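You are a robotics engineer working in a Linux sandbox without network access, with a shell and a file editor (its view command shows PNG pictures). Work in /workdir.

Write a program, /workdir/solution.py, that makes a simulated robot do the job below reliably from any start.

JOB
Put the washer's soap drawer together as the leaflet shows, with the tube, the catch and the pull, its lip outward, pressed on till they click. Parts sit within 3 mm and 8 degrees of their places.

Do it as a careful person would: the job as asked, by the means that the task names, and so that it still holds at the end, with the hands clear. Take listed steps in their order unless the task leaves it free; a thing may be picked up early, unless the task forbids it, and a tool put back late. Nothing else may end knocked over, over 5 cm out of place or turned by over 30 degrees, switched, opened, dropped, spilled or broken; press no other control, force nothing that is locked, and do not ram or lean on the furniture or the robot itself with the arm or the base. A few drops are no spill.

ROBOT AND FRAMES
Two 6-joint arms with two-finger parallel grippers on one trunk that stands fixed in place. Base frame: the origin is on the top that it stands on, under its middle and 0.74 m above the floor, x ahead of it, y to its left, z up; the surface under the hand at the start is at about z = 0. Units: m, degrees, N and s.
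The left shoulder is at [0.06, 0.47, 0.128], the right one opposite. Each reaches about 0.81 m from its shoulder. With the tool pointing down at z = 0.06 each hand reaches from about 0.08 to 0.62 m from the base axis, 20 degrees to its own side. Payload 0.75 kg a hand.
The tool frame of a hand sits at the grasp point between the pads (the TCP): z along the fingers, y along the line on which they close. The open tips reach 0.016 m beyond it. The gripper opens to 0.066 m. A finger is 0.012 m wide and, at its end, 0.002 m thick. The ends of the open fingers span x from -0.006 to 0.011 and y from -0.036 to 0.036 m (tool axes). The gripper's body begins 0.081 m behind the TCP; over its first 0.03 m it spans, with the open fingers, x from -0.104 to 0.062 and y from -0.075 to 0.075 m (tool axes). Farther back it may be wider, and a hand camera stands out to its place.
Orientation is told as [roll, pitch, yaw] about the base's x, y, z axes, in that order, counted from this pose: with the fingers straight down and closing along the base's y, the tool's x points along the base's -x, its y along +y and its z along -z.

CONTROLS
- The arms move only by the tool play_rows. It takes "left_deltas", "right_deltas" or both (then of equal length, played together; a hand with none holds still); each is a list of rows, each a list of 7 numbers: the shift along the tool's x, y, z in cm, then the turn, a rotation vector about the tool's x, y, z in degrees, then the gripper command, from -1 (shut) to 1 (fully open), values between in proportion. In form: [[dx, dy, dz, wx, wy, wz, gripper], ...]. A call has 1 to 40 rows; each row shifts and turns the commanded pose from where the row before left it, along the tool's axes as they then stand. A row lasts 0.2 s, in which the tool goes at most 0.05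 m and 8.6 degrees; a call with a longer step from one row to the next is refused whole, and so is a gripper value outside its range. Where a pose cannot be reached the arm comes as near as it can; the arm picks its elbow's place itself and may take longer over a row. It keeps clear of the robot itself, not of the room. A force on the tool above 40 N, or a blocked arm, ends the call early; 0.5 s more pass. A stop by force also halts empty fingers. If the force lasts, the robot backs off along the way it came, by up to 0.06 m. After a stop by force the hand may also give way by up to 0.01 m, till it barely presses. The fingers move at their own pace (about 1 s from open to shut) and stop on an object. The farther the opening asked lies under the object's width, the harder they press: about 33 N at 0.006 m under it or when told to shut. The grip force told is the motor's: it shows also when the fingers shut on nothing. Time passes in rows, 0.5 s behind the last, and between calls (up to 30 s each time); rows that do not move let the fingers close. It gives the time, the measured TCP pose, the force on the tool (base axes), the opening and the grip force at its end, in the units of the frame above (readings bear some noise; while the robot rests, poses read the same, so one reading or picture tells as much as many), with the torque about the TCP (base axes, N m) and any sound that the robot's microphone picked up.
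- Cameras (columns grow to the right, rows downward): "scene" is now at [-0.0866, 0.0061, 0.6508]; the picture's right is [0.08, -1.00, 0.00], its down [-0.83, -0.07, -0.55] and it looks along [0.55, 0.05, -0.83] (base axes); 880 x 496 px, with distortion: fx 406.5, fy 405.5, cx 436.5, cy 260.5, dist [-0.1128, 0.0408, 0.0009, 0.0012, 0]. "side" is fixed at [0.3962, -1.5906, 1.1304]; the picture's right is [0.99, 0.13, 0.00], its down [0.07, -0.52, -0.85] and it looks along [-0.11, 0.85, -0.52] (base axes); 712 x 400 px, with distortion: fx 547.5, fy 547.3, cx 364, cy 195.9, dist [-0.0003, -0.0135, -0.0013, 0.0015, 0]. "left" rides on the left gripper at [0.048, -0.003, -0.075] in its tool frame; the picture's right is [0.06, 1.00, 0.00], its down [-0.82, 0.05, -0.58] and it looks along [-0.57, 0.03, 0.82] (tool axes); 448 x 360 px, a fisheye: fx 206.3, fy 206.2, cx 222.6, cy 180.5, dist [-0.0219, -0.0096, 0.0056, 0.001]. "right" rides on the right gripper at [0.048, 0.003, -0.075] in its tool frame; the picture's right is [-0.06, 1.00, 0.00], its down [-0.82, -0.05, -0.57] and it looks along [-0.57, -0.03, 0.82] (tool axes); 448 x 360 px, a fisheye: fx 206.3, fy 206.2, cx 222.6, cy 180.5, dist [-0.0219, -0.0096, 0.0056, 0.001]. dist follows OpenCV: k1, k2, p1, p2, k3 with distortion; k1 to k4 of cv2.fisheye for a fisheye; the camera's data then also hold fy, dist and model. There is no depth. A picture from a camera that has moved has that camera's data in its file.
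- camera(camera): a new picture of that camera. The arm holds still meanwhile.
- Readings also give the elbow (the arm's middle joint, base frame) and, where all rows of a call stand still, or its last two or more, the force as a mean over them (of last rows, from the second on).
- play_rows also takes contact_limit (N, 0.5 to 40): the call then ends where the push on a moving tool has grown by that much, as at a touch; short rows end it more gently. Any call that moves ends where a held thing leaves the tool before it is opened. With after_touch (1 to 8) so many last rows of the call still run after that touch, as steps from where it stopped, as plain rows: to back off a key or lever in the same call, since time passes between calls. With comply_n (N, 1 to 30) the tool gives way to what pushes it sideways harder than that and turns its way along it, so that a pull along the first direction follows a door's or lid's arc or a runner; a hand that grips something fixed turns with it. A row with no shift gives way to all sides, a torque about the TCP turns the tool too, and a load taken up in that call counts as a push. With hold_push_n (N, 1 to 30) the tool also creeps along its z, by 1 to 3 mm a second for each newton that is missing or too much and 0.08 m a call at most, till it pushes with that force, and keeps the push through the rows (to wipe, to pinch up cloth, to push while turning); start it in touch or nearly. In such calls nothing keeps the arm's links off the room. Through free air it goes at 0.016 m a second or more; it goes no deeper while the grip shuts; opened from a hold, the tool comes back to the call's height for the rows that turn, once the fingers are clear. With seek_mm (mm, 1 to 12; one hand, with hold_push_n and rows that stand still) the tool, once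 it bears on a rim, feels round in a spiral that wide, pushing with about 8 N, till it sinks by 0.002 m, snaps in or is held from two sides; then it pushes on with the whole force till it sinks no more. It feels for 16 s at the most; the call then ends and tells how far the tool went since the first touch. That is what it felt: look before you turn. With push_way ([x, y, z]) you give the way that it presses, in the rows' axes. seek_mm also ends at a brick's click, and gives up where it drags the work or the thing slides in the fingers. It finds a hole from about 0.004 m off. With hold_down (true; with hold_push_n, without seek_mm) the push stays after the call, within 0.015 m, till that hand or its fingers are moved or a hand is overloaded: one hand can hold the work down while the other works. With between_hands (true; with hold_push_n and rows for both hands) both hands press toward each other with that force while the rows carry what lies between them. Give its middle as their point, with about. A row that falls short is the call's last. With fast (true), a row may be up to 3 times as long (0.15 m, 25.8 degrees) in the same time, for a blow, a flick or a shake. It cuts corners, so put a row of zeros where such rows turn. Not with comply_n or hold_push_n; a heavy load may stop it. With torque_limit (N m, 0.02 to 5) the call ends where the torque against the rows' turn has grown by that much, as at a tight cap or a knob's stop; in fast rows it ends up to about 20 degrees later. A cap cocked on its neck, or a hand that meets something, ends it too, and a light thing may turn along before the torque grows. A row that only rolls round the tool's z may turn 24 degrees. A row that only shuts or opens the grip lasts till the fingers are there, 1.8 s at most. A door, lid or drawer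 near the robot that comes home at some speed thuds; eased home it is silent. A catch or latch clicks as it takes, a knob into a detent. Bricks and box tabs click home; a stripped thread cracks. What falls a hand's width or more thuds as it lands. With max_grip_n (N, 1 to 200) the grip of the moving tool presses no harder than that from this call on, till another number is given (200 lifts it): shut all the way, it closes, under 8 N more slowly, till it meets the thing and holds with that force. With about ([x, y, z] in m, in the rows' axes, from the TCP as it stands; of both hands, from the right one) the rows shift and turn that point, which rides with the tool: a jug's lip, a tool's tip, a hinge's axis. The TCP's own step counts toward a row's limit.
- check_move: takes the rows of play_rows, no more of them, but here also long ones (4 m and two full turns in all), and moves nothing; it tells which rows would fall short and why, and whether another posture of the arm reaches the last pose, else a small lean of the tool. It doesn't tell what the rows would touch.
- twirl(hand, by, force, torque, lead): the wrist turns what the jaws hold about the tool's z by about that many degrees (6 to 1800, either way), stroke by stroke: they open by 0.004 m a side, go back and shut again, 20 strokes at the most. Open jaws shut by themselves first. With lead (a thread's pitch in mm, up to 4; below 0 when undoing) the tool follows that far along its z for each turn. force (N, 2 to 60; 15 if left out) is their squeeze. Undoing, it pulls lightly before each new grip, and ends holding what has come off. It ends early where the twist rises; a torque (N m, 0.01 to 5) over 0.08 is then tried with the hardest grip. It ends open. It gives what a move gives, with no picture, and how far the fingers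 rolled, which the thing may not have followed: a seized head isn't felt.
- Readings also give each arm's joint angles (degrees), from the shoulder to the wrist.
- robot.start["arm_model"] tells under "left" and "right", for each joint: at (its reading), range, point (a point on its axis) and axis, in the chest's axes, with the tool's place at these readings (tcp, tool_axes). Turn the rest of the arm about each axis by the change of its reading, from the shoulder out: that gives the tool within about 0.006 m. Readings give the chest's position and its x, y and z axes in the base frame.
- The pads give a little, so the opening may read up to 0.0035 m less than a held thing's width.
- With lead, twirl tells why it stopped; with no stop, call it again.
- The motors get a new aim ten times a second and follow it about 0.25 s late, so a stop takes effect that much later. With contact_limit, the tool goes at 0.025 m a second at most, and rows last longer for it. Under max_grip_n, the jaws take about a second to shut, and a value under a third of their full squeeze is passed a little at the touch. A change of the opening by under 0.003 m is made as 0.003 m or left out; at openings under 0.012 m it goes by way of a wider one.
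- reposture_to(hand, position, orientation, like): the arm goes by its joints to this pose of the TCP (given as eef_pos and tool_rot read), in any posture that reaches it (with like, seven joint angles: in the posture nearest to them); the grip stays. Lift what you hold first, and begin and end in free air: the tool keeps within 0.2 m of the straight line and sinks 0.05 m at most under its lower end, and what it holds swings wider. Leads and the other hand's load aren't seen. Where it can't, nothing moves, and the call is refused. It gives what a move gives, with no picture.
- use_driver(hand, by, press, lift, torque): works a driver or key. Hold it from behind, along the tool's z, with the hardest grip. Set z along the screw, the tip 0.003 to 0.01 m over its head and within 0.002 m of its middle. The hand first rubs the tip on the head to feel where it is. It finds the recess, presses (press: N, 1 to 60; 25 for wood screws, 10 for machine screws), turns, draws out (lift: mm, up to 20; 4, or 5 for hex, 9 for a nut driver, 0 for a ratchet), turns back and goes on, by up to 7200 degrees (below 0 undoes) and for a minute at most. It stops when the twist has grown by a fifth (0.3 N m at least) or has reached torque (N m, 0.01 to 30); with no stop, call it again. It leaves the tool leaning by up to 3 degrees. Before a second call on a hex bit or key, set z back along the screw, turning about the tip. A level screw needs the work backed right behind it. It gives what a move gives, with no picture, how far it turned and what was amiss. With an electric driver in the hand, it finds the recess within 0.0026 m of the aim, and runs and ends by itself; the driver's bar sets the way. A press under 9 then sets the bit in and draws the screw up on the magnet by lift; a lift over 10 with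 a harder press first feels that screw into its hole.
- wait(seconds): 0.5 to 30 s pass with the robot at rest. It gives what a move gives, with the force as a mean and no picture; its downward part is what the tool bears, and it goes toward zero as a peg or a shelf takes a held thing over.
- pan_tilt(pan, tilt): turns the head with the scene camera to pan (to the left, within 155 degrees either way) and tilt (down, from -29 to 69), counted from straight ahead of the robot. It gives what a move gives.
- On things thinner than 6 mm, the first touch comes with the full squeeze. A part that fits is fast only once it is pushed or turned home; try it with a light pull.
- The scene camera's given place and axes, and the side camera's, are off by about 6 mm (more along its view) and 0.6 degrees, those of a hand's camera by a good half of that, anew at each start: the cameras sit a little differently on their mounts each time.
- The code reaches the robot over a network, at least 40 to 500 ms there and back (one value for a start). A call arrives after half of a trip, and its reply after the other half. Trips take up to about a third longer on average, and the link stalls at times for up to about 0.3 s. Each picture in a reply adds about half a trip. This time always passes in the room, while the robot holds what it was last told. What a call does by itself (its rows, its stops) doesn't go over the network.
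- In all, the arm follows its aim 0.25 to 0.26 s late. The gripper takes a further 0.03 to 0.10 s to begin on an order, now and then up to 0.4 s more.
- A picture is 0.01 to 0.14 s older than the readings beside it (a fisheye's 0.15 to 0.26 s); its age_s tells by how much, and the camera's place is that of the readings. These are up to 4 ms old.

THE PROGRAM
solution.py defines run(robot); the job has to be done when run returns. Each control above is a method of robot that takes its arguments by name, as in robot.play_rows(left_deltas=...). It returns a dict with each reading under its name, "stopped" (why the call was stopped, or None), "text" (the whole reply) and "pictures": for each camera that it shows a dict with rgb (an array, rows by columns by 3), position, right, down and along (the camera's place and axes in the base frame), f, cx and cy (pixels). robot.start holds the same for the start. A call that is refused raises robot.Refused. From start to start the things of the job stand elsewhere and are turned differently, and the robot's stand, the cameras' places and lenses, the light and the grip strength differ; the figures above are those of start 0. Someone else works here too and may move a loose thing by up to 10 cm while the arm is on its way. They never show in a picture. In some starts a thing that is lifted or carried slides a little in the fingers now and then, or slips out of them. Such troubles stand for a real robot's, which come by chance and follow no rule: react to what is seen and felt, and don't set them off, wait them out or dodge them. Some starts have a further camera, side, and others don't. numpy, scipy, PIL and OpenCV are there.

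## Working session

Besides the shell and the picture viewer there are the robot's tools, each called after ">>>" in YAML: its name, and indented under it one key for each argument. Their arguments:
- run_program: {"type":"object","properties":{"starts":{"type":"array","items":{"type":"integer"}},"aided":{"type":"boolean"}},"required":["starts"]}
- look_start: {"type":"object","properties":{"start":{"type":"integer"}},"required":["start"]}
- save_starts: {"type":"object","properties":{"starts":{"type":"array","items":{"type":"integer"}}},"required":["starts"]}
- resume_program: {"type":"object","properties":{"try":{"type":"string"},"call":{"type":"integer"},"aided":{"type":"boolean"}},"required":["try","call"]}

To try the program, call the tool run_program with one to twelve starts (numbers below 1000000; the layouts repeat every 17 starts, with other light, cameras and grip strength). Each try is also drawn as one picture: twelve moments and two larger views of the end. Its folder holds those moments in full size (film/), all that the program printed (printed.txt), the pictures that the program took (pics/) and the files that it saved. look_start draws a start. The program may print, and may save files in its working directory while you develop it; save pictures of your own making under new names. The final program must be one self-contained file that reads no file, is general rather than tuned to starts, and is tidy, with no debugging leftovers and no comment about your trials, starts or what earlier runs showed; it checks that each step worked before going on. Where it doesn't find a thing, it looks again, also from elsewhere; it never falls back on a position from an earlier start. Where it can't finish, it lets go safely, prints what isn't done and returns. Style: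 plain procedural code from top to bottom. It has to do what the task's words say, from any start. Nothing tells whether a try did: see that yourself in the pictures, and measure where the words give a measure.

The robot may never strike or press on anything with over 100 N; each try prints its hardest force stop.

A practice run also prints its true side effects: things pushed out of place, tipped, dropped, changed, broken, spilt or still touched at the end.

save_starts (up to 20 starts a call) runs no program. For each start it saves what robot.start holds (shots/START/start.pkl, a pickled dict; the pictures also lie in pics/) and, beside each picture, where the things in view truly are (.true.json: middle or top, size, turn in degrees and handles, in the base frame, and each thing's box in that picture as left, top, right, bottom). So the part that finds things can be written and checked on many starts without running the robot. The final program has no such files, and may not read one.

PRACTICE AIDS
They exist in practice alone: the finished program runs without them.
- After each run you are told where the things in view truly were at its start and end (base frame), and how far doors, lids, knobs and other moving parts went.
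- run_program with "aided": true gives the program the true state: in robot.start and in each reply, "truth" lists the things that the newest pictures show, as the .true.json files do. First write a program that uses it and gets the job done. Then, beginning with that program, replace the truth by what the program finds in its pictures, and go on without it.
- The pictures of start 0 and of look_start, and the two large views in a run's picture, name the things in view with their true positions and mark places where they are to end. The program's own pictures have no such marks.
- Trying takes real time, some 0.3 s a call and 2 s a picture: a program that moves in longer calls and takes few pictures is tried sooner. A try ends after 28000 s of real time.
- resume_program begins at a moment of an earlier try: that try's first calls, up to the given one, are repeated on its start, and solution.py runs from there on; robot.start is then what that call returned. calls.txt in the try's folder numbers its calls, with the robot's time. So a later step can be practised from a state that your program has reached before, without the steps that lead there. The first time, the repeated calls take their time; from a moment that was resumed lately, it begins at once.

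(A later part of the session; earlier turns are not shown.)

```bash
cd /workdir && cat src/h_handling.py src/i_fitting.py
```

```text
# ---------------------------------------------------------------- looking at things from near by

def screens_for(name):
    return [(SHAPES[other], pose) for other, pose in job.places.items()
            if other != name and np.linalg.norm(middle_of(other) - middle_of(name)) < 0.15]


def nearest_arm(point):
    return min((arm for arm in job.arms.values() if not arm.load), key=lambda arm: np.linalg.norm(point - arm.shoulder))


def locate(views, name, poses, span):
    """Fits a part to the views, from where its colour or its edges match the last one best; gives (score, pose)."""
    view, screens, still = views[-1], screens_for(name), np.zeros((1, 3))
    by_colour = search(view, name, poses, grid(span, 2 * MM), screens)[1]
    by_colour = fit_shape([view], name, by_colour, ON_TABLE, (6, 4), screens=screens, coarse=2)[0]
    by_edges = search(view, name, [by_colour], grid(4 * MM, MM), screens, edge_match)[1]
    lean = 3 if name in DIVIDERS or name in job.strayed else 0.4
    doubt, sightings = (5, 5, 3 if len(views) > 1 else 0.3, lean, lean, 8), []
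    for start in (by_colour, by_edges):
        pose, found = fit_shape(views, name, start, doubt, (4, 3, 2, 2), screens=screens)
        scores = [match(seen, name, pose, still, screens)[0] for seen in views for match in (outline_match, edge_match)]
        sightings.append((0.8 * np.mean(scores) + 0.2 * found, pose))
        note('locate', name, (pose - job.places[name])[:3, 3] / MM, pose[:3, 3] / MM, heading(pose), np.array(scores), found)  #DBG
    show(view, [(name, best_of(sightings)[1])], f'sight {name} {best_of(sightings)[0]:.2f}')  #DBG
    return best_of(sightings)


def adopt(name, sighting):
    score, pose = sighting
    if score < dict(cap=0.6, cover=0.68, cup=0.62).get(name, 0.45):
        if name not in job.strayed & job.seen:
            job.absent.append((name, middle_of(name)))
        raise Setback(f'the {name} is not where it was')
    job.places[name] = pose


def sight(views, name, span):
    """Looks for a part near where it should be, and corrects its place."""
    angles, pose = (0, -6, 6, -12, 12) if span > 0.01 else (0,), job.places[name]
    for _ in range(3):
        before = pose
        score, pose = locate(views, name, [about_middle(name, pose, turn('z', angle)) for angle in angles], span)
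        if gap(before, pose)[0] < 0.8 * span:
            break
    adopt(name, (score, pose))


def see_rest(name):
    """Looks at a part from near by to learn how it rests."""
    arm, spot = nearest_arm(middle_of(name)), middle_of(name) * [1, 1, 0]
    arm.grip = 1.0
    view = go_and_look(arm, best_look(arm, middle_of(name), 0.16, bearing(spot - arm.shoulder), 15))
    starts = [[shift(*spot) @ turn('z', angle) @ resting(name, rest) for angle in headings(name, rest)] for rest in RESTS[name]]
    adopt(name, best_of(locate([view], name, poses, 0.024) for poses in starts))
    job.seen.add(name)


def look_down_on(name):
    """A view of a standing part from straight above, as near as the fingers allow."""
    arm, spot = nearest_arm(middle_of(name)), middle_of(name) * [1, 1, 0]
    arm.grip = 1.0
    poses = (shift(*spot + height * UP) @ turn('z', bearing(spot - arm.shoulder) + swing) @ turn('y', lean) @ DOWN
             @ shift(*-arm.mount[:3, 3])
             for height, lean in ((0.108, 0), (0.12, 12), (0.14, 0), (0.15, 25), (0.18, 10))
             for swing in sorted(range(-165, 166, 15), key=abs))
    return go_and_look(arm, next((pose for pose in poses if joint_margin(arm, pose) > 3 and room_for(arm, pose) > 12 * MM), None))


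def look_at_side(name, side, distance, tilt):
    """The arm and pose that best show this side of a long part, or None."""
    normal, options = job.places[name][:3, 1] * side, []
    for arm in job.arms.values():
        pose = best_look(arm, middle_of(name), distance, bearing(-normal), tilt, 30)
        if pose is not None:
            line = apply(pose, arm.mount[:3, 3]) - middle_of(name)
            cost = np.linalg.norm(line - distance * (np.sin((tilt + 11) * DEG) * normal + np.cos((tilt + 11) * DEG) * UP))
            options.append(SimpleNamespace(arm=arm, pose=pose, cost=cost))
    return by_cost(options)[:1]


def colours_at(view, pose, points):
    return sample(view.rgb, project(view, apply(pose, points)))


def rings(radii):
    """Points at these distances (mm) along each of 48 level rays."""
    angles = np.arange(48) * np.pi / 24
    return np.c_[np.cos(angles), np.sin(angles), 0 * angles][:, None] * np.array(radii)[:, None] * MM


def tube_is_reversed():
    """The bore at the tube's lower end has a chamfer, so that its edge shows broad."""
    view, top = look_down_on('tube'), shift(*middle_of('tube') * [1, 1, 2])
    contrast, top = best_of((1 - colours_at(view, face, rings((2, 3, 4))).mean() / colours_at(view, face, rings((5.5, 6.5))).mean(), face)
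                            for face in (shift(*move) @ top for move in grid(6 * MM, 0.5 * MM)))
    adopt('tube', (contrast, shift(*(top[:3, 3] - middle_of('tube'))[:2]) @ job.places['tube']))
    light = colours_at(view, top, rings(np.arange(3, 6.5, 0.05))).mean(2) / colours_at(view, top, rings((6.2, 6.5, 6.8))).mean((1, 2))[:, None]
    breadth = 0.05 * ((light > 0.3) & (light < 0.8)).sum(1).mean()
    note('END tube', breadth, contrast, truth('tube'))  #DBG
    return breadth > 0.72


def catch_is_reversed():
    """The catch has pale lettering on its top, and a socket underneath."""
    view = look_down_on('catch')
    sight([view], 'catch', 0.008)
    red, green, _ = colours_at(view, job.places['catch'], grid(MM, 0.1 * MM) * [8, 3, 0] + 19.7 * MM * UP).mean(0)
    note('END catch', green / red, truth('catch'))  #DBG
    return green / red < 0.38


def front_is_reversed():
    """The front has two dark slots in its back."""
    looks = by_cost(look for side in (1, -1) for look in look_at_side('front', side, 0.14, 35))
    if not looks:
        raise Setback('there is no room to look at the front')
    looks[0].arm.grip = 1.0
    view = go_and_look(looks[0].arm, looks[0].pose)
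    sight([view], 'front', 0.012)
    side = np.sign(apply(inv(job.places['front']), view.pose[:3, 3])[1])
    slots, beside = (np.array([[end * middle + x, 6.9 * side, z] for end in (-1, 1) for x in (-half, 0, half) for z in range(16, 36)])
                     for middle, half in ((50.2, 1.5), (62, 3)))
    ratio = colours_at(view, job.places['front'], slots * MM).mean() / np.median(colours_at(view, job.places['front'], beside * MM))
    note('END front', side, ratio, truly_reversed('front', job.places['front']))  #DBG
    return (ratio < 0.6) != (side > 0)


def pull_is_reversed():
    """Tries the pull's shape with its lip either way, from both sides."""
    poses, scores = (job.places['pull'], other_way_round('pull', job.places['pull'])), np.zeros(2)
    for look in [look for side in (1, -1) for look in look_at_side('pull', side, 0.13, 12)]:
        look.arm.grip = 1.0
        view = go_and_look(look.arm, look.pose)
        scores += [locate([view], 'pull', [pose], 0.012)[0] for pose in poses]
        note('END pull', scores, truly_reversed('pull', job.places['pull']))  #DBG
    if scores.max() < 0.4:
        raise Setback('the pull is not where it was')
    return scores[1] > scores[0]


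def tell_way_round(name):
    if upward(name, job.places[name])[2] < 0:
        job.places[name] = other_way_round(name, job.places[name])
    if dict(tube=tube_is_reversed, catch=catch_is_reversed, front=front_is_reversed, pull=pull_is_reversed)[name]():
        job.places[name] = other_way_round(name, job.places[name])
    verdict(name)  #DBG
    job.known.add(name)


def sight_body(arm, view, near=False):
    """Corrects the body's place from a view of its rim; from near by only a part of it shows."""
    pose, screens = job.places['body'], with_body(job.places['body'], job.fitted)
    view = without(view, load_of(arm, true_tool(arm)), 4)
    if not near:
        pose = search(view, 'body', [spun(pose, angle) for angle in np.arange(-9, 10, 1.5)], grid(0.016, MM), screens, edge_match)[1]
    doubt = (0.7, 0.7, 0.3, 0.1, 0.1, 0.5) if near else (3, 3, 1.5, 0.2, 0.2, 2)
    pose, found = fit_shape([view], 'body', pose, doubt, (4, 3, 2, 2), anchor=place_of(pose) @ shift(z=0.044), screens=screens)
    show(view, [('body', pose)], f'body {found:.2f}')  #DBG
    note('body', 'near' if near else 'far', untwist(inv(job.places['body']) @ pose) / np.repeat([MM, DEG], 3), found)  #DBG
    if found < 0.55 and not near:
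        raise Setback('the body is not where it was')
    if found > 0.7 or not near:
        move_body(place_of(pose) @ turn('z', heading(pose)))


def check_hold(arm, view):
    """Measures how the load sits in the fingers; takes that over where it has slid or swung."""
    tool = true_tool(arm)
    held = tool @ arm.hold
    anchor = shift(*apply(tool, PINCH)) @ turn('z', bearing(tool[:, 1]) - 90)
    slides = np.outer(np.arange(3, 15) * MM, -UP), np.outer(np.r_[-8:-2, 3:9] * MM, anchor[:3, 0])
    starts = [held] + [search(view, arm.load, [held], moves, match=edge_match)[1] for moves in slides]
    fits = [fit_shape([view], arm.load, pose, (0.7, 0.4, 2.5, 1, 3, 1.5), (4, 3, 2, 2), anchor=anchor) for pose in starts]
    pose, found = fits[np.argmax([fit[1] - handicap for fit, handicap in zip(fits, (0, 0.1, 0.17))])]
    change = untwist(inv(anchor) @ pose @ inv(held) @ anchor) / np.repeat([MM, DEG], 3)
    show(view, [(arm.load, pose)], f'hold {arm.load} {found:.2f}')  #DBG
    note('hold', arm.load, change, arm.width / MM, fits[0][1], fits[1][1], fits[2][1])  #DBG
    if found > 0.6 and (np.abs(change) > (1.5, 1.5, 2, 4, 3, 3)).any():
        note('HOLD CHANGED')  #DBG
        arm.hold = inv(tool) @ pose


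# ---------------------------------------------------------------- moving things

def close_on(arm, name, grip):
    """Brings the fingers down around a thing and shuts them."""
    pose = job.places[name] @ grip.pose
    wide = (grip.width + share * PLAY for share in (1.9, 1.4))
    set_opening(arm, next((opening for opening in wide if name != 'body' and room_round(name, pose, opening) > 8 * MM),
                          grip.width + PLAY))
    job.missed.append(pose)
    if miss_of(arm, pose, PINCH)[2] < -0.055:
        straight(arm, shift(z=0.035) @ pose)
    run_up(arm, pose, 0.02)
    settle(arm, pose, 1.2 * MM, 3)
    if np.linalg.norm(miss_of(arm, pose, PINCH)) < 5 * MM:
        set_opening(arm, 0)
    miss = untwist(shift(*-PINCH) @ inv(true_tool(arm)) @ pose @ shift(*PINCH))
    note('gripped', name, arm.width / MM, grip.width / MM, miss / np.repeat([MM, DEG], 3))  #DBG
    if not max(0.65 * grip.width - 1.4 * MM, 0.6 * MM) < arm.width < grip.width + 3 * MM:
        raise Setback(f'the fingers missed the {name}')
    job.missed.pop()
    return shift(*PINCH) @ twist(miss * [1, 0, 1, 0, 1, 0]) @ shift(*-PINCH) @ inv(grip.pose)


def lift_clear(arm):
    poses = [shift(z=height) @ true_tool(arm) for height in np.arange(0.035, 0.08, 0.01)]
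    straight(arm, next((pose for pose in poses if room_for(arm, pose) > 14 * MM), poses[-1]), rest=1)


def pick(arm, name, grip):
    """Measures the part from two sides, or the body if the part is in it, grips it and lifts it."""
    arm.grip = 1.0
    yaw = heading(job.places[name] @ grip.pose @ DOWN)
    aside = min((yaw + 90, yaw - 90), key=lambda angle: abs(joints_for(arm, look_pose(arm, middle_of(name), 0.16, angle, 10))[5]))
    views = []
    if name not in job.fitted:
        views.append(go_and_look(arm, best_look(arm, middle_of(name), 0.16, aside, 10)))
        sight(views, name, 0.03)
    top = apply(job.places[name], SHAPES[name].corners)[:, 2].max()
    pose = job.places[name] @ grip.pose
    views.append(go_and_look(arm, shift(z=max(0.032, top + 0.016 - apply(pose, TIPS)[2])) @ pose))
    if name in job.fitted:
        sight_body(arm, views[-1])
    else:
        sight(views, name, 0.006)
    arm.hold = close_on(arm, name, grip)
    arm.load, arm.gripped = name, arm.width
    job.fitted = [other for other in job.fitted if other != name]
    lift_clear(arm)
    view, tool = hand_view(arm), true_tool(arm)
    check_hold(arm, view)
    pose = fit_shape([view], name, tool @ arm.hold, (0.8, 0.5, 0.4, 1, 1, 1.5), (3, 2, 2), anchor=tool @ shift(*PINCH))[0]
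    arm.hold = inv(tool) @ pose


def let_go(arm, extra):
    """Opens the fingers, but not against a wall that they would carry along, and draws them up."""
    tool = true_tool(arm)
    top = max((apply(pose, shape.corners)[:, 2].max() for shape, pose in load_of(arm, tool)), default=0.0)
    arm.load, opening = None, min(arm.width + extra, FULL_OPENING)
    set_opening(arm, opening)
    note('let go', opening / MM, arm.width / MM)  #DBG
    if arm.width < opening - 2 * MM:
        set_opening(arm, arm.width - MM)
    straight(arm, shift(z=max(0.045, top + 0.012 - apply(tool, TIPS)[2])) @ true_tool(arm))


def put_down(arm, end):
    name = arm.load
    check_hold(arm, go_and_look(arm, shift(z=0.04) @ end @ inv(arm.hold)))
    pose = end @ inv(arm.hold)
    run_up(arm, pose, 0.024)
    run_up(arm, pose, 0.012)
    lower(arm, shift(z=-2 * MM) @ pose, PINCH, 3 * MM)
    note('put down', untwist(inv(end) @ true_tool(arm) @ arm.hold) / np.repeat([MM, DEG], 3))  #DBG
    job.places[name] = shift(*(true_tool(arm) @ arm.hold - end)[:2, 3]) @ end
    let_go(arm, PLAY)


def move_part(name, plan):
    if plan is None:
        raise Setback(f'there is no way to get at the {name}')
    note('MOVE', name, plan.arm.name, plan.cost, plan.end[:3, 3], joints_for(plan.arm, job.places[name] @ plan.grip.pose) / DEG, joints_for(plan.arm, plan.end @ plan.grip.pose) / DEG)  #DBG
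    pick(plan.arm, name, plan.grip)
    put_down(plan.arm, plan.end)


def slide_body(plan):
    """Takes the body by a wall and slides it over the table."""
    arm, grip = plan.arm, plan.grip
    note('SLIDE', arm.name, job.places['body'][:3, 3], heading(job.places['body']), plan.end[:3, 3], heading(plan.end), grip.cost)  #DBG
    arm.grip = 1.0
    sight_body(arm, go_and_look(arm, shift(z=0.06) @ job.places['body'] @ grip.pose))
    travel(arm, shift(z=0.035) @ job.places['body'] @ grip.pose)
    hold = close_on(arm, 'body', grip)
    start = job.places['body']
    count = int(max(gap(start, plan.end)[0] / (5 * MM), gap(start, plan.end)[1] / 2)) + 2
    follow(arm, [joints_for(arm, shift(z=3 * MM) @ between(start, plan.end, share) @ inv(hold)) for share in eased(count)], 1)
    note('slid', miss_of(arm, plan.end @ inv(hold), PINCH) / MM, arm.force)  #DBG
    lower(arm, plan.end @ inv(hold), PINCH, 3 * MM)
    pose = true_tool(arm) @ hold
    move_body(shift(*pose[:2, 3], start[2, 3]) @ turn('z', heading(pose)))
    let_go(arm, PLAY)
    arm.grip = 1.0
    sight_body(arm, go_and_look(arm, shift(z=0.06) @ job.places['body'] @ grip.pose))


# ---------------------------------------------------------------- putting parts in

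RETRY_SHIFTS = np.array([(0, 0), (0, 0), (0, 0), (1, 0), (-1, 0), (0, 1), (0, -1), (0, 0)]) * MM


def sight_seat(arm, near):
    """Measures the load and its seat in one picture."""
    view = hand_view(arm)
    check_hold(arm, view)
    sight_body(arm, view, near)
    if arm.load == 'pull':
        view, front = without(view, load_of(arm, true_tool(arm)), 4), job.places['front']
        pose, found = fit_shape([view], 'front', front, (0.6, 0.6, 0.1, 0.05, 0.05, 0.3), (3, 2, 2), anchor=front @ shift(z=0.056))
        note('front', untwist(inv(seat_of('front')) @ pose) / np.repeat([MM, DEG], 3), found)  #DBG
        if found > 0.6:
            job.places['front'] = pose


def put_in(arm, angle):
    """Lowers the load into its guide and presses it home if it has to click; False if it catches at every try."""
    name, spec = arm.load, PARTS[arm.load]

    def tool_at(height, aside=(0, 0)):
        return seat_of(name) @ shift(*aside, height) @ turn('z', angle) @ inv(arm.hold)

    def offset(): return untwist(inv(seat_of(name)) @ true_tool(arm) @ arm.hold @ turn('z', -angle)) / np.repeat([MM, DEG], 3)  #DBG
    high = min(spec.entry + 0.055, 0.08)
    if strain(arm, tool_at(spec.free)) == np.inf and joint_margin(arm, tool_at(high)) < 1:
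        raise Setback(f'the seat of the {name} is out of reach')
    travel(arm, tool_at(high), 2)
    for aside in RETRY_SHIFTS:
        sight_seat(arm, False)
        straight(arm, tool_at(spec.entry + 0.034))
        run_up(arm, tool_at(spec.entry), 0.021)
        run_up(arm, tool_at(spec.entry), 0.012)
        sight_seat(arm, True)
        tip = arm.hold[:3, 3]
        settle(arm, tool_at(spec.entry + 2 * MM, aside), 0.6 * MM, 4, tip)
        note('hover', offset())  #DBG
        left = lower(arm, tool_at(max(spec.entry - 9 * MM, -MM), aside), tip, 2.5 * MM)
        note('peck', left / MM, offset(), arm.force, truth(name))  #DBG
        if left < 4.5 * MM or name in job.clicked:
            break
        straight(arm, tool_at(high), 5 * MM, 2)
    else:
        return False
    if name not in job.clicked:
        left = lower(arm, tool_at(spec.free - MM), tip, 4 * MM)
        note('down', left / MM, offset(), arm.force, truth(name))  #DBG
    press(arm, tip, 27.5 if name in CLICKING else 0, lambda: name in job.clicked)
    job.places[name] = seat_of(name) @ turn('z', angle)
    job.fitted.append(name)
    let_go(arm, RELEASE)
    return True


def fit_part(name, plan):
    """Takes a part to its seat. One that won't go in is set down, and tried the other way round if it has one."""
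    if plan is None:
        raise Setback(f'there is no way to get at the {name}')
    note('PLAN', name, plan.arm.name, plan.cost, plan.grip.cost, plan.angle, joints_for(plan.arm, plan.end) / DEG)  #DBG
    pick(plan.arm, name, plan.grip)
    if not put_in(plan.arm, plan.angle):
        note('WONT GO IN', name)  #DBG
        put_down(plan.arm, job.places[name])
        if name in job.known:
            job.places[name] = other_way_round(name, job.places[name])


def press_on_top(name, most):
    """Presses a part home with the finger tips; the tube is pressed through its cap, if that is on."""
    outer = 'cap' if name == 'tube' and 'cap' in job.fitted else name
    top = bulk_of(outer)[:, 2].max()
    opening, yaws = PARTS[outer].pressing, [yaw for pinch in PARTS[outer].pinches for yaw in pinch[1]]
    ways = [way for way in ways_to_take(job.places[outer], grips([((0, 0, top / MM), yaws, 0)]))
            if room_round(outer, job.places[outer] @ way.grip.pose, opening) > MM]
    if not ways:
        raise Setback(f'there is no way to press on the {name}')
    arm, grip = ways[0].arm, ways[0].grip
    note('PRESS ON TOP', name, arm.name, grip.cost)  #DBG
    arm.grip = 1.0
    sight_body(arm, go_and_look(arm, shift(z=0.05) @ job.places[outer] @ grip.pose))
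    set_opening(arm, opening)
    pose = job.places[outer] @ grip.pose
    run_up(arm, pose, 0.024)
    settle(arm, shift(z=4 * MM) @ pose, 0.8 * MM, 3)
    lower(arm, shift(z=min(0.0, seat_of(outer)[2, 3] - job.places[outer][2, 3]) - 4 * MM) @ pose, TIPS, 3 * MM)
    press(arm, TIPS, most, lambda: name in job.clicked)
    straight(arm, shift(z=0.04) @ true_tool(arm))


def clear_of_rim(view, screens):
    """The same view with the body's rim masked out, since its strong edges would draw a fit to them."""
    free = view.free.copy()
    for pixel in seen_edges(view, SHAPES['body'], job.places['body'], 'rim', screens).pixel:
        cv2.circle(free, pixel.round().astype(int).tolist(), 4, 0, -1)
    return SimpleNamespace(**{**vars(view), 'free': free})


def is_seated(name):
    """Measures a part against the body's rim, from a second side if in doubt, and notes its place."""
    arm, spec = nearest_arm(middle_of(name)), PARTS[name]
    arm.grip = 1.0
    angle = turn_in_seat(name)
    target = (middle_of(name) + middle_of('body')) / 2 + 0.015 * UP
    seen = []
    for swing in (-30, 45):
        view = go_and_look(arm, best_look(arm, target, 0.16, bearing(target - arm.shoulder) + swing * arm.side, 25, 45))
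        sight_body(arm, view)
        seat, screens = seat_of(name) @ turn('z', angle), screens_for(name)
        seen.append((clear_of_rim(view, [(SHAPES[name], seat)]), inv(job.places['body']) @ view.pose))
        for view, from_body in seen:
            view.pose = job.places['body'] @ from_body
        views = [view for view, _ in seen]
        lifts = np.outer(np.arange(3 * MM, spec.entry + 6 * MM, MM), UP)
        high = shift(*lifts[sum(edge_match(view, name, seat, lifts, screens) for view in views).argmax()]) @ seat
        fits = [fit_shape(views, name, pose, (0.8, 0.8, 2.5, 1.5, 1.5, 1.5), (4, 3, 2, 2), screens=screens) for pose in (seat, high)]
        pose, found = fits[int(fits[1][1] > fits[0][1] + 0.08)]
        off, tilt = np.linalg.norm(middle_of(name, pose) - middle_of(name, seat)), gap(seat, pose)[1]
        show(view, [(name, pose)], f'seated {name} {found:.2f}')  #DBG
        note('seated', name, apply(inv(seat_of(name)), middle_of(name, pose)) / MM - SHAPES[name].middle / MM, tilt, fits[0][1], fits[1][1], truth(name))  #DBG
        if found > 0.55 and off < (1.6 + len(seen) * 0.5) * MM and tilt < 6:
            job.places[name] = shift(*(middle_of(name, pose) - middle_of(name, seat))[:2]) @ seat
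            return True
    if found < 0.4:
        job.strayed.add(name)
        raise Setback(f'the {name} is not in its seat')
    job.places[name] = pose
    return False


def is_in_guide(name):
    """Whether a part stands upright over its seat, so that a push would take it there."""
    off = middle_of(name) - middle_of(name, seat_of(name))
    return np.hypot(*off[:2]) < 4 * MM and off[2] < PARTS[name].entry and job.places[name][2, 2] > np.cos(7 * DEG)


def finish(name):
    """Checks a part that has been put in, presses it home if need be, and else takes it out for a new try."""
    for attempt in range(3):
        if name in job.clicked or is_seated(name) and name not in CLICKING:
            job.done.add(name)
            return
        if attempt < 2:
            press_on_top(name, 30 if name in CLICKING else 7.5)
    if name == 'tube' and 'cap' not in job.fitted:
        # On its head the tube slips over its spigot too, but without a click.
        move_part(name, plan_moving(name, grips(PARTS[name].pinches), False))
        job.places[name] = other_way_round(name, job.places[name])
        job.seen.add(name)
        job.known.add(name)
    else:
        fit_part(name, plan_fitting(name, job.places[name]))
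```

```bash
cd /workdir && cat src/j_strays.py src/y_task.py src/z_debug.py; cat dev/ed.py dev/s.sh dev/lib.py
```

```text
# ---------------------------------------------------------------- dropped parts

# Holes that show dark: the poses of their mouths, a radius inside them and one around them.
UNDERSIDE = turn('x', 180)
HOLES = dict(cap=([UNDERSIDE], 5, 11), cup=([shift(z=53.7 * MM)], 8, 22),
             pull=([shift(x * MM) @ UNDERSIDE for x in (-24.2, 24.2)], 1.2, 5))


def cube(span, height, step):
    return np.vstack([grid(span, step) + z * UP for z in np.arange(-height, height + MM / 2, step)])


def joint_match(views, name, pose, moves, screens=()):
    return np.mean([outline_match(view, name, pose, moves, screens) for view in views], 0)


def hole_match(view, name, pose):
    """Whether a part's holes show dark where they should, from -1 to 1; 0 if they face away."""
    if name not in HOLES:
        return 0.0
    mouths, *radii = HOLES[name]
    if unit(view.pose[:3, 3] - middle_of(name, pose)) @ (pose @ mouths[0])[:3, 2] < 0.35:
        return 0.0
    inside, around = sum(colours_at(view, pose @ mouth, rings(radii)[::12]).mean((0, 2)) for mouth in mouths)
    return np.clip((0.8 - (inside + 4) / (around + 5)) / 0.2, -1, 1)


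def colour_centre(views, name):
    """The middle of the space near the part's last place that has its colour in all the views."""
    points = middle_of(name) * [1, 1, 0] + 0.034 * UP + cube(0.14, 0.03, 5 * MM)
    alike = obstacles(name) if COLOURS[name] in ('plain', 'black') else obstacles(name, 'body', 'holder')
    votes = 1.0
    for view in views:
        pixels = project(view, points)
        votes *= np.where(sample(without(view, alike, 2).free, pixels, cv2.INTER_NEAREST),
                          sample(cv2.blur(own_colour(view, name), (9, 9)), pixels), 0.3)
    near = np.linalg.norm(points - points[votes.argmax()], axis=1) < 0.8 * np.ptp(SHAPES[name].corners, axis=0).max()
    return np.average(points[near], axis=0, weights=(votes[near] > 0.4 * votes.max()) + 1e-9)


def judge(views, name, pose, doubt, coarse=0):
    """Fits a part from a guess and gives (score, pose); a likely pose is upright, and neither floats nor cuts into things."""
    screens, placed = screens_for(name), np.zeros((1, 3))
    if coarse:
        pose = fit_shape(views, name, pose, 2 * np.array(doubt), (10, 7, 5), screens=screens, coarse=coarse)[0]
    pose, found = fit_shape(views, name, pose, doubt, (4, 3, 2, 2), screens=screens)
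    matches = [match(view, name, pose, placed, screens)[0] for view in views for match in (outline_match, edge_match)]
    holes = np.mean([hole_match(view, name, pose) for view in views])
    room = min(clearance([(SHAPES[name], pose)], screens), lowest([(SHAPES[name], pose)]))
    likely = 0.02 * pose[2, 2] - 20 * max(0.0, abs(room) - 3 * MM)
    return 0.8 * np.mean(matches) + 0.2 * found + 0.15 * holes + likely, pose


def lying_on_table(views, name, spot):
    for rest in rests_of(name):
        poses = [shift(*spot[:2]) @ turn('z', angle) @ resting(name, rest) for angle in headings(name, rest)]
        pose = search(views, name, poses, grid(0.024, 3 * MM), screens_for(name), joint_match)[1]
        score, pose = judge(views, name, pose, (4, 4, 1, *[3 if name in DIVIDERS else 0.5] * 2, 6), 3)
        yield score + 0.04, pose


def leaning(views, name, spot):
    """Sightings in any posture, as on the rim of the body or of the holder."""
    spins = [0] if PARTS[name].turns is ROUND else range(0, 180, 30)
    poses = [shift(*spot[:2], 0.036) @ turn('z', heading(job.places[name]) + angle) @ turn('y', tilt) @ turn('z', spin) @ shift(*-SHAPES[name].middle)
             for tilt in range(0, 181, 30) for angle in range(0, 360, 30 if tilt % 180 else 360) for spin in spins]
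    matches = [search(views, name, [pose], cube(0.02, 0.03, 5 * MM), screens_for(name), joint_match) for pose in poses]
    return [judge(views, name, pose, (4, 4, 4, 8, 8, 8), 3) for _, pose in sorted(matches, key=lambda match: -match[0])[:14]]


def over_seat(views, name):
    lifts = np.outer(np.arange(0, PARTS[name].entry, MM), UP)
    seat = seat_of(name) @ turn('z', turn_in_seat(name))
    for lift in (lifts[0], lifts[sum(edge_match(view, name, seat, lifts, screens_for(name)) for view in views).argmax()]):
        score, pose = judge(views, name, shift(*lift) @ seat, (1, 1, 2.5, 2, 2, 2))
        yield score + 0.1, pose


def lie_of(views, name):
    """How a part lies in these views, as (score, pose)."""
    if COLOURS[name] == 'plain':
        views = [clear_of_rim(view, []) for view in views]
    spot = colour_centre(views, name)
    sightings = list(lying_on_table(views, name, spot))
    if any(distance_to(SHAPES[other], apply(inv(job.places[other]), [spot])) < 0.035 for other in ('body', 'holder') if other in job.places):
        sightings += leaning(views, name, spot)
    middle, best = shift(*SHAPES[name].middle), best_of(sightings)[1]
    flips = [np.eye(4)] + [middle @ turn(axis, 180) @ inv(middle) for axis in 'xyz']
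    turned = [judge(views, name, best @ flip, (3, 3, 3, 3, 3, 3), 3) for flip in flips]
    note('lie', name, spot / MM, np.array([s[0] for s in sightings + turned]))  #DBG
    return best_of(turned + list(over_seat(views, name)))


def find_strayed(name):
    """Looks from three sides for a part that may lie in any posture, on the table or in the body."""
    arm, spot = nearest_arm(middle_of(name)), middle_of(name) * [1, 1, 0] + 0.025 * UP
    arm.grip = 1.0
    job.fitted = [other for other in job.fitted if other != name]
    views = [go_and_look(arm, best_look(arm, spot, 0.18, bearing(spot - arm.shoulder) + swing, tilt, 45))
             for swing, tilt in ((0, 0), (-80, 15), (80, 15))]
    adopt(name, lie_of(views, name))
    if np.linalg.norm((middle_of(name) - spot)[:2]) < 0.06:
        job.seen.add(name)
    if clearance([(SHAPES[name], job.places[name])], [(SHAPES[other], job.places[other]) for other in ('body', *job.fitted)]) < 3 * MM:
        job.fitted.append(name)


# ---------------------------------------------------------------- the job

MOST_STEPS, MOST_SETBACKS = 30, 7


def calibrate():
    if 'body' not in job.places:
        raise Setback('the body is not to be seen')
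    for arm in job.arms.values():
        if not arm.calibrated:
            calibrate_mount(arm)
            calibrate_arm(arm)
            arm.calibrated = True


def bring_nearer(name):
    """Slides the body, or turns or moves the part, or fits it if it is ready and within reach."""
    ready = is_ready(name, job.places[name])
    plan = plan_fitting(name, job.places[name]) if ready else None
    awkward = ready and (plan is None or plan.cost > 2.5)
    sliding = plan_sliding(name) if overreach(name, [job.places['body']])[0] > (0.005 if awkward else 0.035) else None
    if sliding:
        return slide_body(sliding)
    if plan:
        return fit_part(name, plan)
    move = plan_carrying(name) if ready else plan_standing(name)
    if move is None and name not in job.fitted and elbow_room(name, [job.places['body']])[0] < 0.05:
        sliding = plan_sliding(name, away=True)
    return slide_body(sliding) if sliding else move_part(name, move)


def next_step(name):
    """Does the next thing that it takes to get this part into its seat."""
    if name not in job.places:
        raise Setback(f'the {name} is not to be seen')
    if name in job.strayed and name not in job.seen:
        return find_strayed(name)
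    if name in job.fitted and is_in_guide(name):
        return finish(name)
    if name in TWO_ENDED + TWO_SIDED and name not in job.seen:
        return see_rest(name)
    stance = upward(name, job.places[name])[2]
    if name not in job.known and (name in TWO_ENDED and stance != 0 or name in TWO_SIDED and stance > 0):
        return tell_way_round(name)
    return bring_nearer(name)


def free_hands():
    """Sets down what a hand still holds where it was taken from, notes what has slipped out, and lifts the hands clear."""
    for arm in job.arms.values():
        if arm.load: note('LOAD', arm.load, arm.width, arm.gripped, (true_tool(arm) @ arm.hold)[:3, 3]); _D.lost = arm.load  #DBG
        if has_lost_load(arm):
            load = load_of(arm, true_tool(arm))
            job.places[arm.load] = shift(z=-lowest(load)) @ load[0][1]
            job.strayed.add(arm.load)
            let_go(arm, 8 * MM)
        elif arm.load:
            lift_clear(arm)
            put_down(arm, job.places[arm.load])
        elif room_for(arm, true_tool(arm)) < 10 * MM:
            let_go(arm, 8 * MM)


def undone():
    return [name for name in PARTS if name not in job.done]


def run(robot):
    fresh = not resumed(robot)  #DBG
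    if fresh: wake_up(robot)  #DBG
    #FINAL wake_up(robot)
    steps, setbacks, surveyed = dict.fromkeys(PARTS, 0), dict.fromkeys(PARTS, 0), False
    surveyed = not fresh  #DBG
    while undone():
        name = undone()[0]
        steps[name] += 1
        if steps[name] > MOST_STEPS or setbacks[name] > MOST_SETBACKS:
            break
        checkpoint(name)  #DBG
        try:
            if not surveyed:
                free_hands()
                look_round()
                surveyed = True
                note('AFTER', truth(name))  #DBG
            calibrate()
            next_step(name)
        except (Setback, robot.Refused) as setback:
            note('SETBACK', setback)  #DBG
            print(f'Setback with the {name}: {setback}')
            setbacks[name] += 1
            surveyed = False
            if setbacks[name] > 2 and name in job.places:
                job.strayed.add(name)
    try:
        free_hands()
        for arm in job.arms.values():
            park(arm)
    except (Setback, robot.Refused) as setback:
        print(f'The hands could not be cleared: {setback}')
    print(f'Not in place: {", ".join(undone())}.' if undone() else 'The drawer is together.')
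    final_report()  #DBG




# ================= debugging wrapper
import pickle, time, traceback, os
np.set_printoptions(precision=2, suppress=True, linewidth=250)
_D = SimpleNamespace(n=0, pic=0, log=None, t0=time.time(), truth={}, clock=0)
def note(*a):
    if _D.log is None: _D.log = open('notes.txt', 'a')
    _D.log.write(f'[{_D.n} {_D.clock:.0f}s] ' + ' '.join(f'{v:.2f}' if isinstance(v, (float, np.floating)) else str(v) for v in a) + '\n'); _D.log.flush()
def show(view, items, text=''):
    sc = 2
    im = cv2.resize((255*(view.lens['rgb'][:, :, ::-1]/255.)**0.7).astype(np.uint8), None, fx=sc, fy=sc, interpolation=cv2.INTER_CUBIC)
    for n, T in items:
        e = seen_edges(view, SHAPES[n], T, 'rim' if n == 'body' else 'all')
        for u, s_ in zip(e.pixel[e.free], e.contour[e.free]): cv2.circle(im, tuple(((u+.5)*sc*16-8).astype(int)), 11, (0, 0, 255) if s_ else (255, 0, 255), -1, cv2.LINE_AA, 4)
    if view.lens['model'] == 'fisheye': im = im[::-1, ::-1][220:].copy()
    _D.pic += 1; cv2.putText(im, f'{_D.pic} c{_D.n} {text}', (3, 18), 0, 0.7, (0, 255, 255), 2)
    os.makedirs('shown', exist_ok=True); cv2.imwrite(f'shown/{_D.pic:03d}.jpg', im, [1, 90]); note('shown', _D.pic, text)
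class _Proxy:
    def __init__(s, r): s.r = r; s.start = r.start
    def __getattr__(s, name):
        f = getattr(s.r, name)
        if not callable(f) or name == 'Refused': return f
        def g(**k):
            _D.n += 1; r = f(**k); _D.clock = r.get('clock', _D.clock)
            for t in r.get('truth') or []: _D.truth[t['name']] = t
            if name == 'camera':
                os.makedirs('raw', exist_ok=True)
                pickle.dump(dict(pic=r['pictures'][k['camera']], cam=k['camera'], arms=job.arms, places=job.places, fitted=job.fitted, job={k: getattr(job, k) for k in ('missed', 'absent', 'seen', 'known', 'strayed', 'clicked', 'done')}, truth=_D.truth), open(f'raw/{_D.n:04d}.pkl', 'wb'))
            else:
                extra = [l for l in r['text'].split('\n') if l.strip() and not l.startswith(('left_', 'right_', 'chest', 'head pan', 'clock')) and 'joints allow' not in l]
                if extra: note('REPLY', name, extra)
            return r
        return g
TN=dict(body='soap drawer body',tube='siphon tube',cap='siphon cap',cover='softener cover',gate='liquid gate',divider='soak divider',cup='bleach cup',catch='release catch',front='drawer front',pull='drawer pull',holder='divider holder')
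def truth(name):
    t, b = _D.truth.get(TN[name]), _D.truth.get(TN['body'])
    if not t or not b: return ''
    B = shift(*b['centre']) @ turn('z', b['yaw']) @ shift(*-SHAPES['body'].middle)
    return f"TRUE {apply(inv(B), t['centre'])[:2] / MM} z{t['foot_top_z']} tilt {t['tilt']} yaw {t['yaw'] - b['yaw']} body {b['centre'][:2]} {b['yaw']}"
def true_rot(name):
    t = _D.truth.get(TN[name])
    if not t: return None
    return turn('z', t['yaw'] + 90 * (name == 'tube')) @ (INVERTED if t['tilt'] > 135 else ON_SIDE if t['tilt'] > 45 else UPRIGHT)
INVERTED = turn('x', 180)
def truly_reversed(name, pose):
    want = true_rot(name)
    if want is None: return None
    k = 2 if name in ('tube', 'catch') else 1
    return round(float(want[:3, k] @ pose[:3, k]), 1)
def verdict(name):
    v = truly_reversed(name, job.places[name]); note('VERDICT', name, v)
    if v is not None and v < -0.5:
        print('WRONG WAY', name)
def final_report():
    job.robot.pan_tilt(pan=0, tilt=60); job.robot.camera(camera='scene')
    for n in PARTS: note('FINAL', n, truth(n))
def checkpoint(tag):
    os.makedirs('ck', exist_ok=True); note('CHECKPOINT', _D.n, tag)
    pickle.dump({k: v for k, v in vars(job).items() if k != 'robot'}, open(f'ck/{_D.n:04d}.pkl', 'wb'))
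def resumed(robot):
    if robot.start['clock'] == 0: return False
    name, n = open('/workdir/dev/resume.txt').read().split()[:2]
    vars(job).update(pickle.load(open(f'/workdir/runs/{name}/ck/{int(n):04d}.pkl', 'rb'))); job.robot = robot; _D.n = int(n)
    return True
if os.path.exists('/workdir/dev/mode.py'): exec(open('/workdir/dev/mode.py').read())
_run = run
def run(robot):
    try: _run(_Proxy(robot))
    except Exception: note(traceback.format_exc()); print(traceback.format_exc()[-600:])
    print('real', round(time.time()-_D.t0), 'cpu', round(time.process_time()), 'calls', _D.n)
def sub(f,a,b,cnt=1):
    f='/workdir/src/'+f if '/' not in f else f
    s=open(f).read(); assert s.count(a)>=1,(f,a[:60]); open(f,'w').write(s.replace(a,b,cnt))
def cut(f,a,b,new):
    f='/workdir/src/'+f if '/' not in f else f
    s=open(f).read(); i=s.index(a); j=s.index(b,i) if b else len(s); open(f,'w').write(s[:i]+new+s[j:])
A,B,C,D,E,F,G,H,I,Y,Z='a_geometry.py b_shapes.py c_vision.py d_motion.py e_finding.py f_calibration.py g_planning.py h_handling.py i_fitting.py y_task.py z_debug.py'.split()
#!/bin/bash
# s.sh pattern runs... : grep notes
p=$1; shift
for r in "$@"; do echo "== $r"; grep -hE "$p" $r/notes.txt | sed 's/  */ /g; s/\[ /[/g; s/ body \[.*//' | cut -c1-${W:-170}; done
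import glob,pickle,json,sys,time
for _f in sorted(glob.glob('/workdir/src/[a-y]_*.py')): exec(compile(open(_f).read(),_f,'exec'))
sys.path.insert(0,'/workdir/dev'); from mont import mont
np.set_printoptions(precision=2,suppress=True,linewidth=200)
TN=dict(body='soap drawer body',tube='siphon tube',cap='siphon cap',cover='softener cover',gate='liquid gate',divider='soak divider',cup='bleach cup',catch='release catch',front='drawer front',pull='drawer pull',holder='divider holder',leaflet='soap drawer leaflet')
def true_pose(n,t):
    T=shift(*t['centre'])@turn('z',t['yaw']+90*(n=='tube'))@(turn('x',90) if t['tilt']>45 else np.eye(4))@shift(*-SHAPES[n].middle)
    return T
def overlay(view,items,sc=2,crop=None,gam=0.7,text='',kind='all'):
    im=cv2.resize((255*(view.lens['rgb'][:,:,::-1]/255.)**gam).astype(np.uint8),None,fx=sc,fy=sc,interpolation=cv2.INTER_CUBIC)
    cs,_=cv2.findContours(cv2.resize(view.free,None,fx=sc,fy=sc,interpolation=cv2.INTER_NEAREST),cv2.RETR_LIST,cv2.CHAIN_APPROX_NONE); cv2.drawContours(im,cs,-1,(0,200,200),1)
    for sh,T in items:
        sh=SHAPES[sh] if isinstance(sh,str) else sh
        e=seen_edges(view,sh,T,'rim' if sh is SHAPES['body'] and kind=='all' else kind)
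        for u,s_ in zip(e.pixel[e.free],e.contour[e.free]): cv2.circle(im,tuple(((u+.5)*sc*16-8).astype(int)),12,(0,0,255) if s_ else (255,0,255),-1,cv2.LINE_AA,4)
    if crop: im=im[int(crop[1]*sc):int(crop[3]*sc),int(crop[0]*sc):int(crop[2]*sc)]
    if view.lens['model']=='fisheye': im=im[::-1,::-1].copy()
    cv2.putText(im,text,(3,14),0,0.5,(0,255,255),1); return im
def note(*a): print(*[round(float(v),2) if isinstance(v,(float,np.floating)) else v for v in a])
def show(*a): pass
import re
def load(run,n):
    d=pickle.load(open(f'/workdir/runs/{run}/raw/{n:04d}.pkl','rb')); job.arms,job.places,job.fitted=d['arms'],d['places'],d['fitted']
    for k,v in d.get('job',{}).items(): setattr(job,k,v)
    if d['cam']=='scene': return d,None,make_view(d['pic'],picture_pose(d['pic']))
    arm=job.arms[d['cam']]; t=true_tool(arm); return d,arm,without(make_view(d['pic'],t@arm.mount),fingers_at(t,arm.width),2)
def calls(run,pat): return [(int(m[1]),m[2]) for m in re.finditer(r'\[(\d+) \d+s\] shown \d+ ('+pat+'.*)',open(f'/workdir/runs/{run}/notes.txt').read())]
def rect(view,T,hx,hy,s=10):
    x,y=np.meshgrid(np.arange(-hx,hx,1/s),np.arange(hy,-hy,-1/s))
    return sample(view.lens['rgb'].astype(np.float32),project(view,apply(T,np.dstack([x,y,0*x])*MM)),cv2.INTER_CUBIC)
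def bgr(im,g=0.6): return (255*(im[:,:,::-1].clip(0,255)/255.)**g).astype(np.uint8).copy()
def truly_reversed(*a): return None
def verdict(*a): pass
def truth(*a): return ''
def checkpoint(*a): pass
def final_report(): pass
def resumed(r): return False
```

```bash
cd /workdir && W=200 dev/s.sh "SETBACK|SLIP|MOVE|PLAN|lie |LOAD|gripped|CHECKPOINT|AFTER|SLIDE" runs/028_start4 | tail -50; W=200 dev/s.sh "SETBACK|SLIP|MOVE|PLAN|lie |LOAD|gripped|CHECKPOINT|AFTER|seated" runs/028_start12 | tail -40
```

```text
[0 0s] CHECKPOINT 0 front
[4 8s] AFTER TRUE [-281.43 154.93] z[0.0, 0.063] tilt 0 yaw -24.0
[56 122s] CHECKPOINT 56 front
[58 128s] CHECKPOINT 58 front
[58 128s] SLIDE right [0.19 -0.07 -0. ] -60.53 [0.2 -0.06 -0. ] -90.53 0.00
[69 150s] gripped body 3.60 3.00 [-1.22 0.05 -0.72 -0.45 -0.54 0.01]
[75 160s] CHECKPOINT 75 front
[75 160s] PLAN front left 5.42 0.00 0 [-84.42 51.58 49.17 1.04 81.3 4.37]
[87 182s] gripped front 12.60 13.80 [-0.93 0.54 -0.14 -0.02 -0.21 -0.35]
[90 187s] SLIP front lift [-308.62 4.36 45.04]
[94 191s] SETBACK the front has slipped out
[94 191s] CHECKPOINT 94 front
[94 191s] LOAD front 0.00 0.01 [0.21 0.25 0.04]
[99 199s] AFTER TRUE [-313. 29.65] z[0.0, 0.014] tilt 90 yaw 2.0
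[105 220s] lie front [224.97 260.21 22.38] [0.49 0.97 0.24 0.91 0.86 0.86 0.91]
[105 220s] CHECKPOINT 105 front
[105 220s] MOVE front left 0.31 [0.23 0.29 0.01] [-51.7 10.61 123.97 1.34 46.87 -145.22] [-46.87 12.11 121.3 0.66 48.83 -77.83]
[117 241s] SETBACK the hand is held up on its way down
[117 241s] CHECKPOINT 117 front
[122 250s] AFTER TRUE [-386. 88.65] z[0.0, 0.014] tilt 90 yaw 3.0
[128 271s] lie front [282.93 282.61 23.42] [0.44 0.71 0.19 0.85 0.81 0.8 0.85]
[128 271s] CHECKPOINT 128 front
[134 290s] lie front [287.4 328.19 24.13] [0.33 0.96 0.23 0.93 0.86 0.86 0.93]
[134 290s] CHECKPOINT 134 front
[134 290s] SETBACK there is no way to get at the front
[134 290s] CHECKPOINT 134 front
[137 296s] AFTER TRUE [-386. 88.65] z[0.0, 0.014] tilt 90 yaw 3.0
[143 316s] lie front [287.38 328.33 23.93] [0.36 0.94 0.2 0.9 0.84 0.83 0.9 ]
[143 316s] CHECKPOINT 143 front
[143 316s] SETBACK there is no way to get at the front
[143 316s] CHECKPOINT 143 front
[146 323s] AFTER TRUE [-386. 88.65] z[0.0, 0.014] tilt 90 yaw 3.0
[152 344s] lie front [287.65 327.92 23.42] [0.4 0.92 0.23 0.89 0.83 0.83 0.89]
[152 344s] CHECKPOINT 152 front
[152 344s] SETBACK there is no way to get at the front
[152 344s] CHECKPOINT 152 front
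[155 351s] AFTER TRUE [-386. 88.65] z[0.0, 0.014] tilt 90 yaw 3.0
[161 371s] lie front [287.24 328.57 24.25] [0.32 0.97 0.24 0.93 0.87 0.87 0.93]
[161 371s] CHECKPOINT 161 front
[161 371s] SETBACK there is no way to get at the front
[161 371s] CHECKPOINT 161 front
[164 378s] AFTER TRUE [-386. 88.65] z[0.0, 0.014] tilt 90 yaw 3.0
[170 400s] lie front [287.25 328.31 24.15] [0.35 0.97 0.21 0.93 0.87 0.87 0.94]
[170 400s] CHECKPOINT 170 front
[170 400s] SETBACK there is no way to get at the front
[170 400s] CHECKPOINT 170 front
[173 407s] AFTER TRUE [-386. 88.65] z[0.0, 0.014] tilt 90 yaw 3.0
[179 428s] lie front [287.02 328.3 24.27] [0.35 0.97 0.25 0.94 0.88 0.87 0.94]
[179 428s] CHECKPOINT 179 front
[179 428s] SETBACK there is no way to get at the front
[152 333s] MOVE tube right 2.33 [0.29 -0.12 0. ] [41.92 53.72 62.62 28.47 97.13 -141.04] [77.46 35.15 101.01 -58.71 63.38 -50.56]
[163 358s] gripped tube 14.50 15.00 [0.57 0.69 0.16 -0.19 0.07 0.2 ]
[177 383s] CHECKPOINT 177 tube
[177 383s] PLAN tube right 0.90 0.73 240 [65.22 48.11 60.11 -3.9 63.48 29.28]
[189 407s] gripped tube 14.70 15.00 [-1.56 1.39 -1.71 -0.12 -0.04 -0.14]
[197 420s] SLIP tube True [-0.14 39.46 25.95]
[268 521s] CHECKPOINT 268 tube
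[271 531s] shown 52 seated tube 0.42
[271 531s] seated tube [-0.09 -0.04 17.32] 0.24 0.31 0.42 TRUE [12.69 36.02] z[0.004, 0.044] tilt 0 yaw -2.0
[273 537s] shown 54 seated tube 0.30
[273 537s] seated tube [0.41 0.26 -2.91] 0.31 0.30 0.32 TRUE [12.69 36.02] z[0.004, 0.044] tilt 0 yaw -2.0
[273 537s] SETBACK the tube is not in its seat
[273 537s] CHECKPOINT 273 tube
[276 543s] AFTER TRUE [12.69 36.02] z[0.004, 0.044] tilt 0 yaw -2.0
[282 570s] lie tube [206.74 17.69 43.42] [0.37 0.19 0.14 0.26 0.26 0.23 0.27 0.18 0.19 0.35 0.32 0.28 0.31 0.33 0.32 0.34 0.33 0.31 0.28 0.27 0.31]
[282 570s] SETBACK the tube is not where it was
[282 570s] CHECKPOINT 282 tube
[285 579s] AFTER TRUE [12.69 36.02] z[0.004, 0.044] tilt 0 yaw -2.0
[291 604s] lie tube [400.41 371.26 40.77] [0.18 0.29 0.29 -0.01 -0.02 -0.02 -0.02]
[291 604s] SETBACK the tube is not where it was
[291 604s] CHECKPOINT 291 tube
[294 610s] AFTER TRUE [12.69 36.02] z[0.004, 0.044] tilt 0 yaw -2.0
[301 643s] lie tube [101.33 733.89 15.21] [0.19 0.21 0.2 0.1 0.1 0.1 0.1 ]
[301 643s] SETBACK the tube is not where it was
[301 643s] CHECKPOINT 301 tube
[304 652s] AFTER TRUE [12.69 36.02] z[0.004, 0.044] tilt 0 yaw -2.0
[310 681s] lie tube [403.56 371.82 37.17] [0.18 0.29 0.29 -0.1 -0.06 -0.06 -0.1 ]
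[310 681s] SETBACK the tube is not where it was
[310 681s] CHECKPOINT 310 tube
[313 687s] AFTER TRUE [12.69 36.02] z[0.004, 0.044] tilt 0 yaw -2.0
[320 725s] lie tube [-97.7 -660.69 14.63] [0.14 0.16 0.17 -0. -0.01 -0.01 -0.01]
[320 725s] SETBACK the tube is not where it was
[320 725s] CHECKPOINT 320 tube
[323 733s] AFTER TRUE [12.69 36.02] z[0.004, 0.044] tilt 0 yaw -2.0
[330 768s] lie tube [-102.16 -58.93 20.42] [0.22 0.26 0.25 0.22 0.22 0.22 0.22]
[330 768s] SETBACK the tube is not where it was
[330 768s] CHECKPOINT 330 tube
[333 778s] AFTER TRUE [12.69 36.02] z[0.004, 0.044] tilt 0 yaw -2.0
[339 804s] lie tube [497.72 -634.25 13.96] [0.3 0.3 0.29 0.35 0.3 0.32 0.35]
[339 804s] SETBACK the tube is not where it was
```

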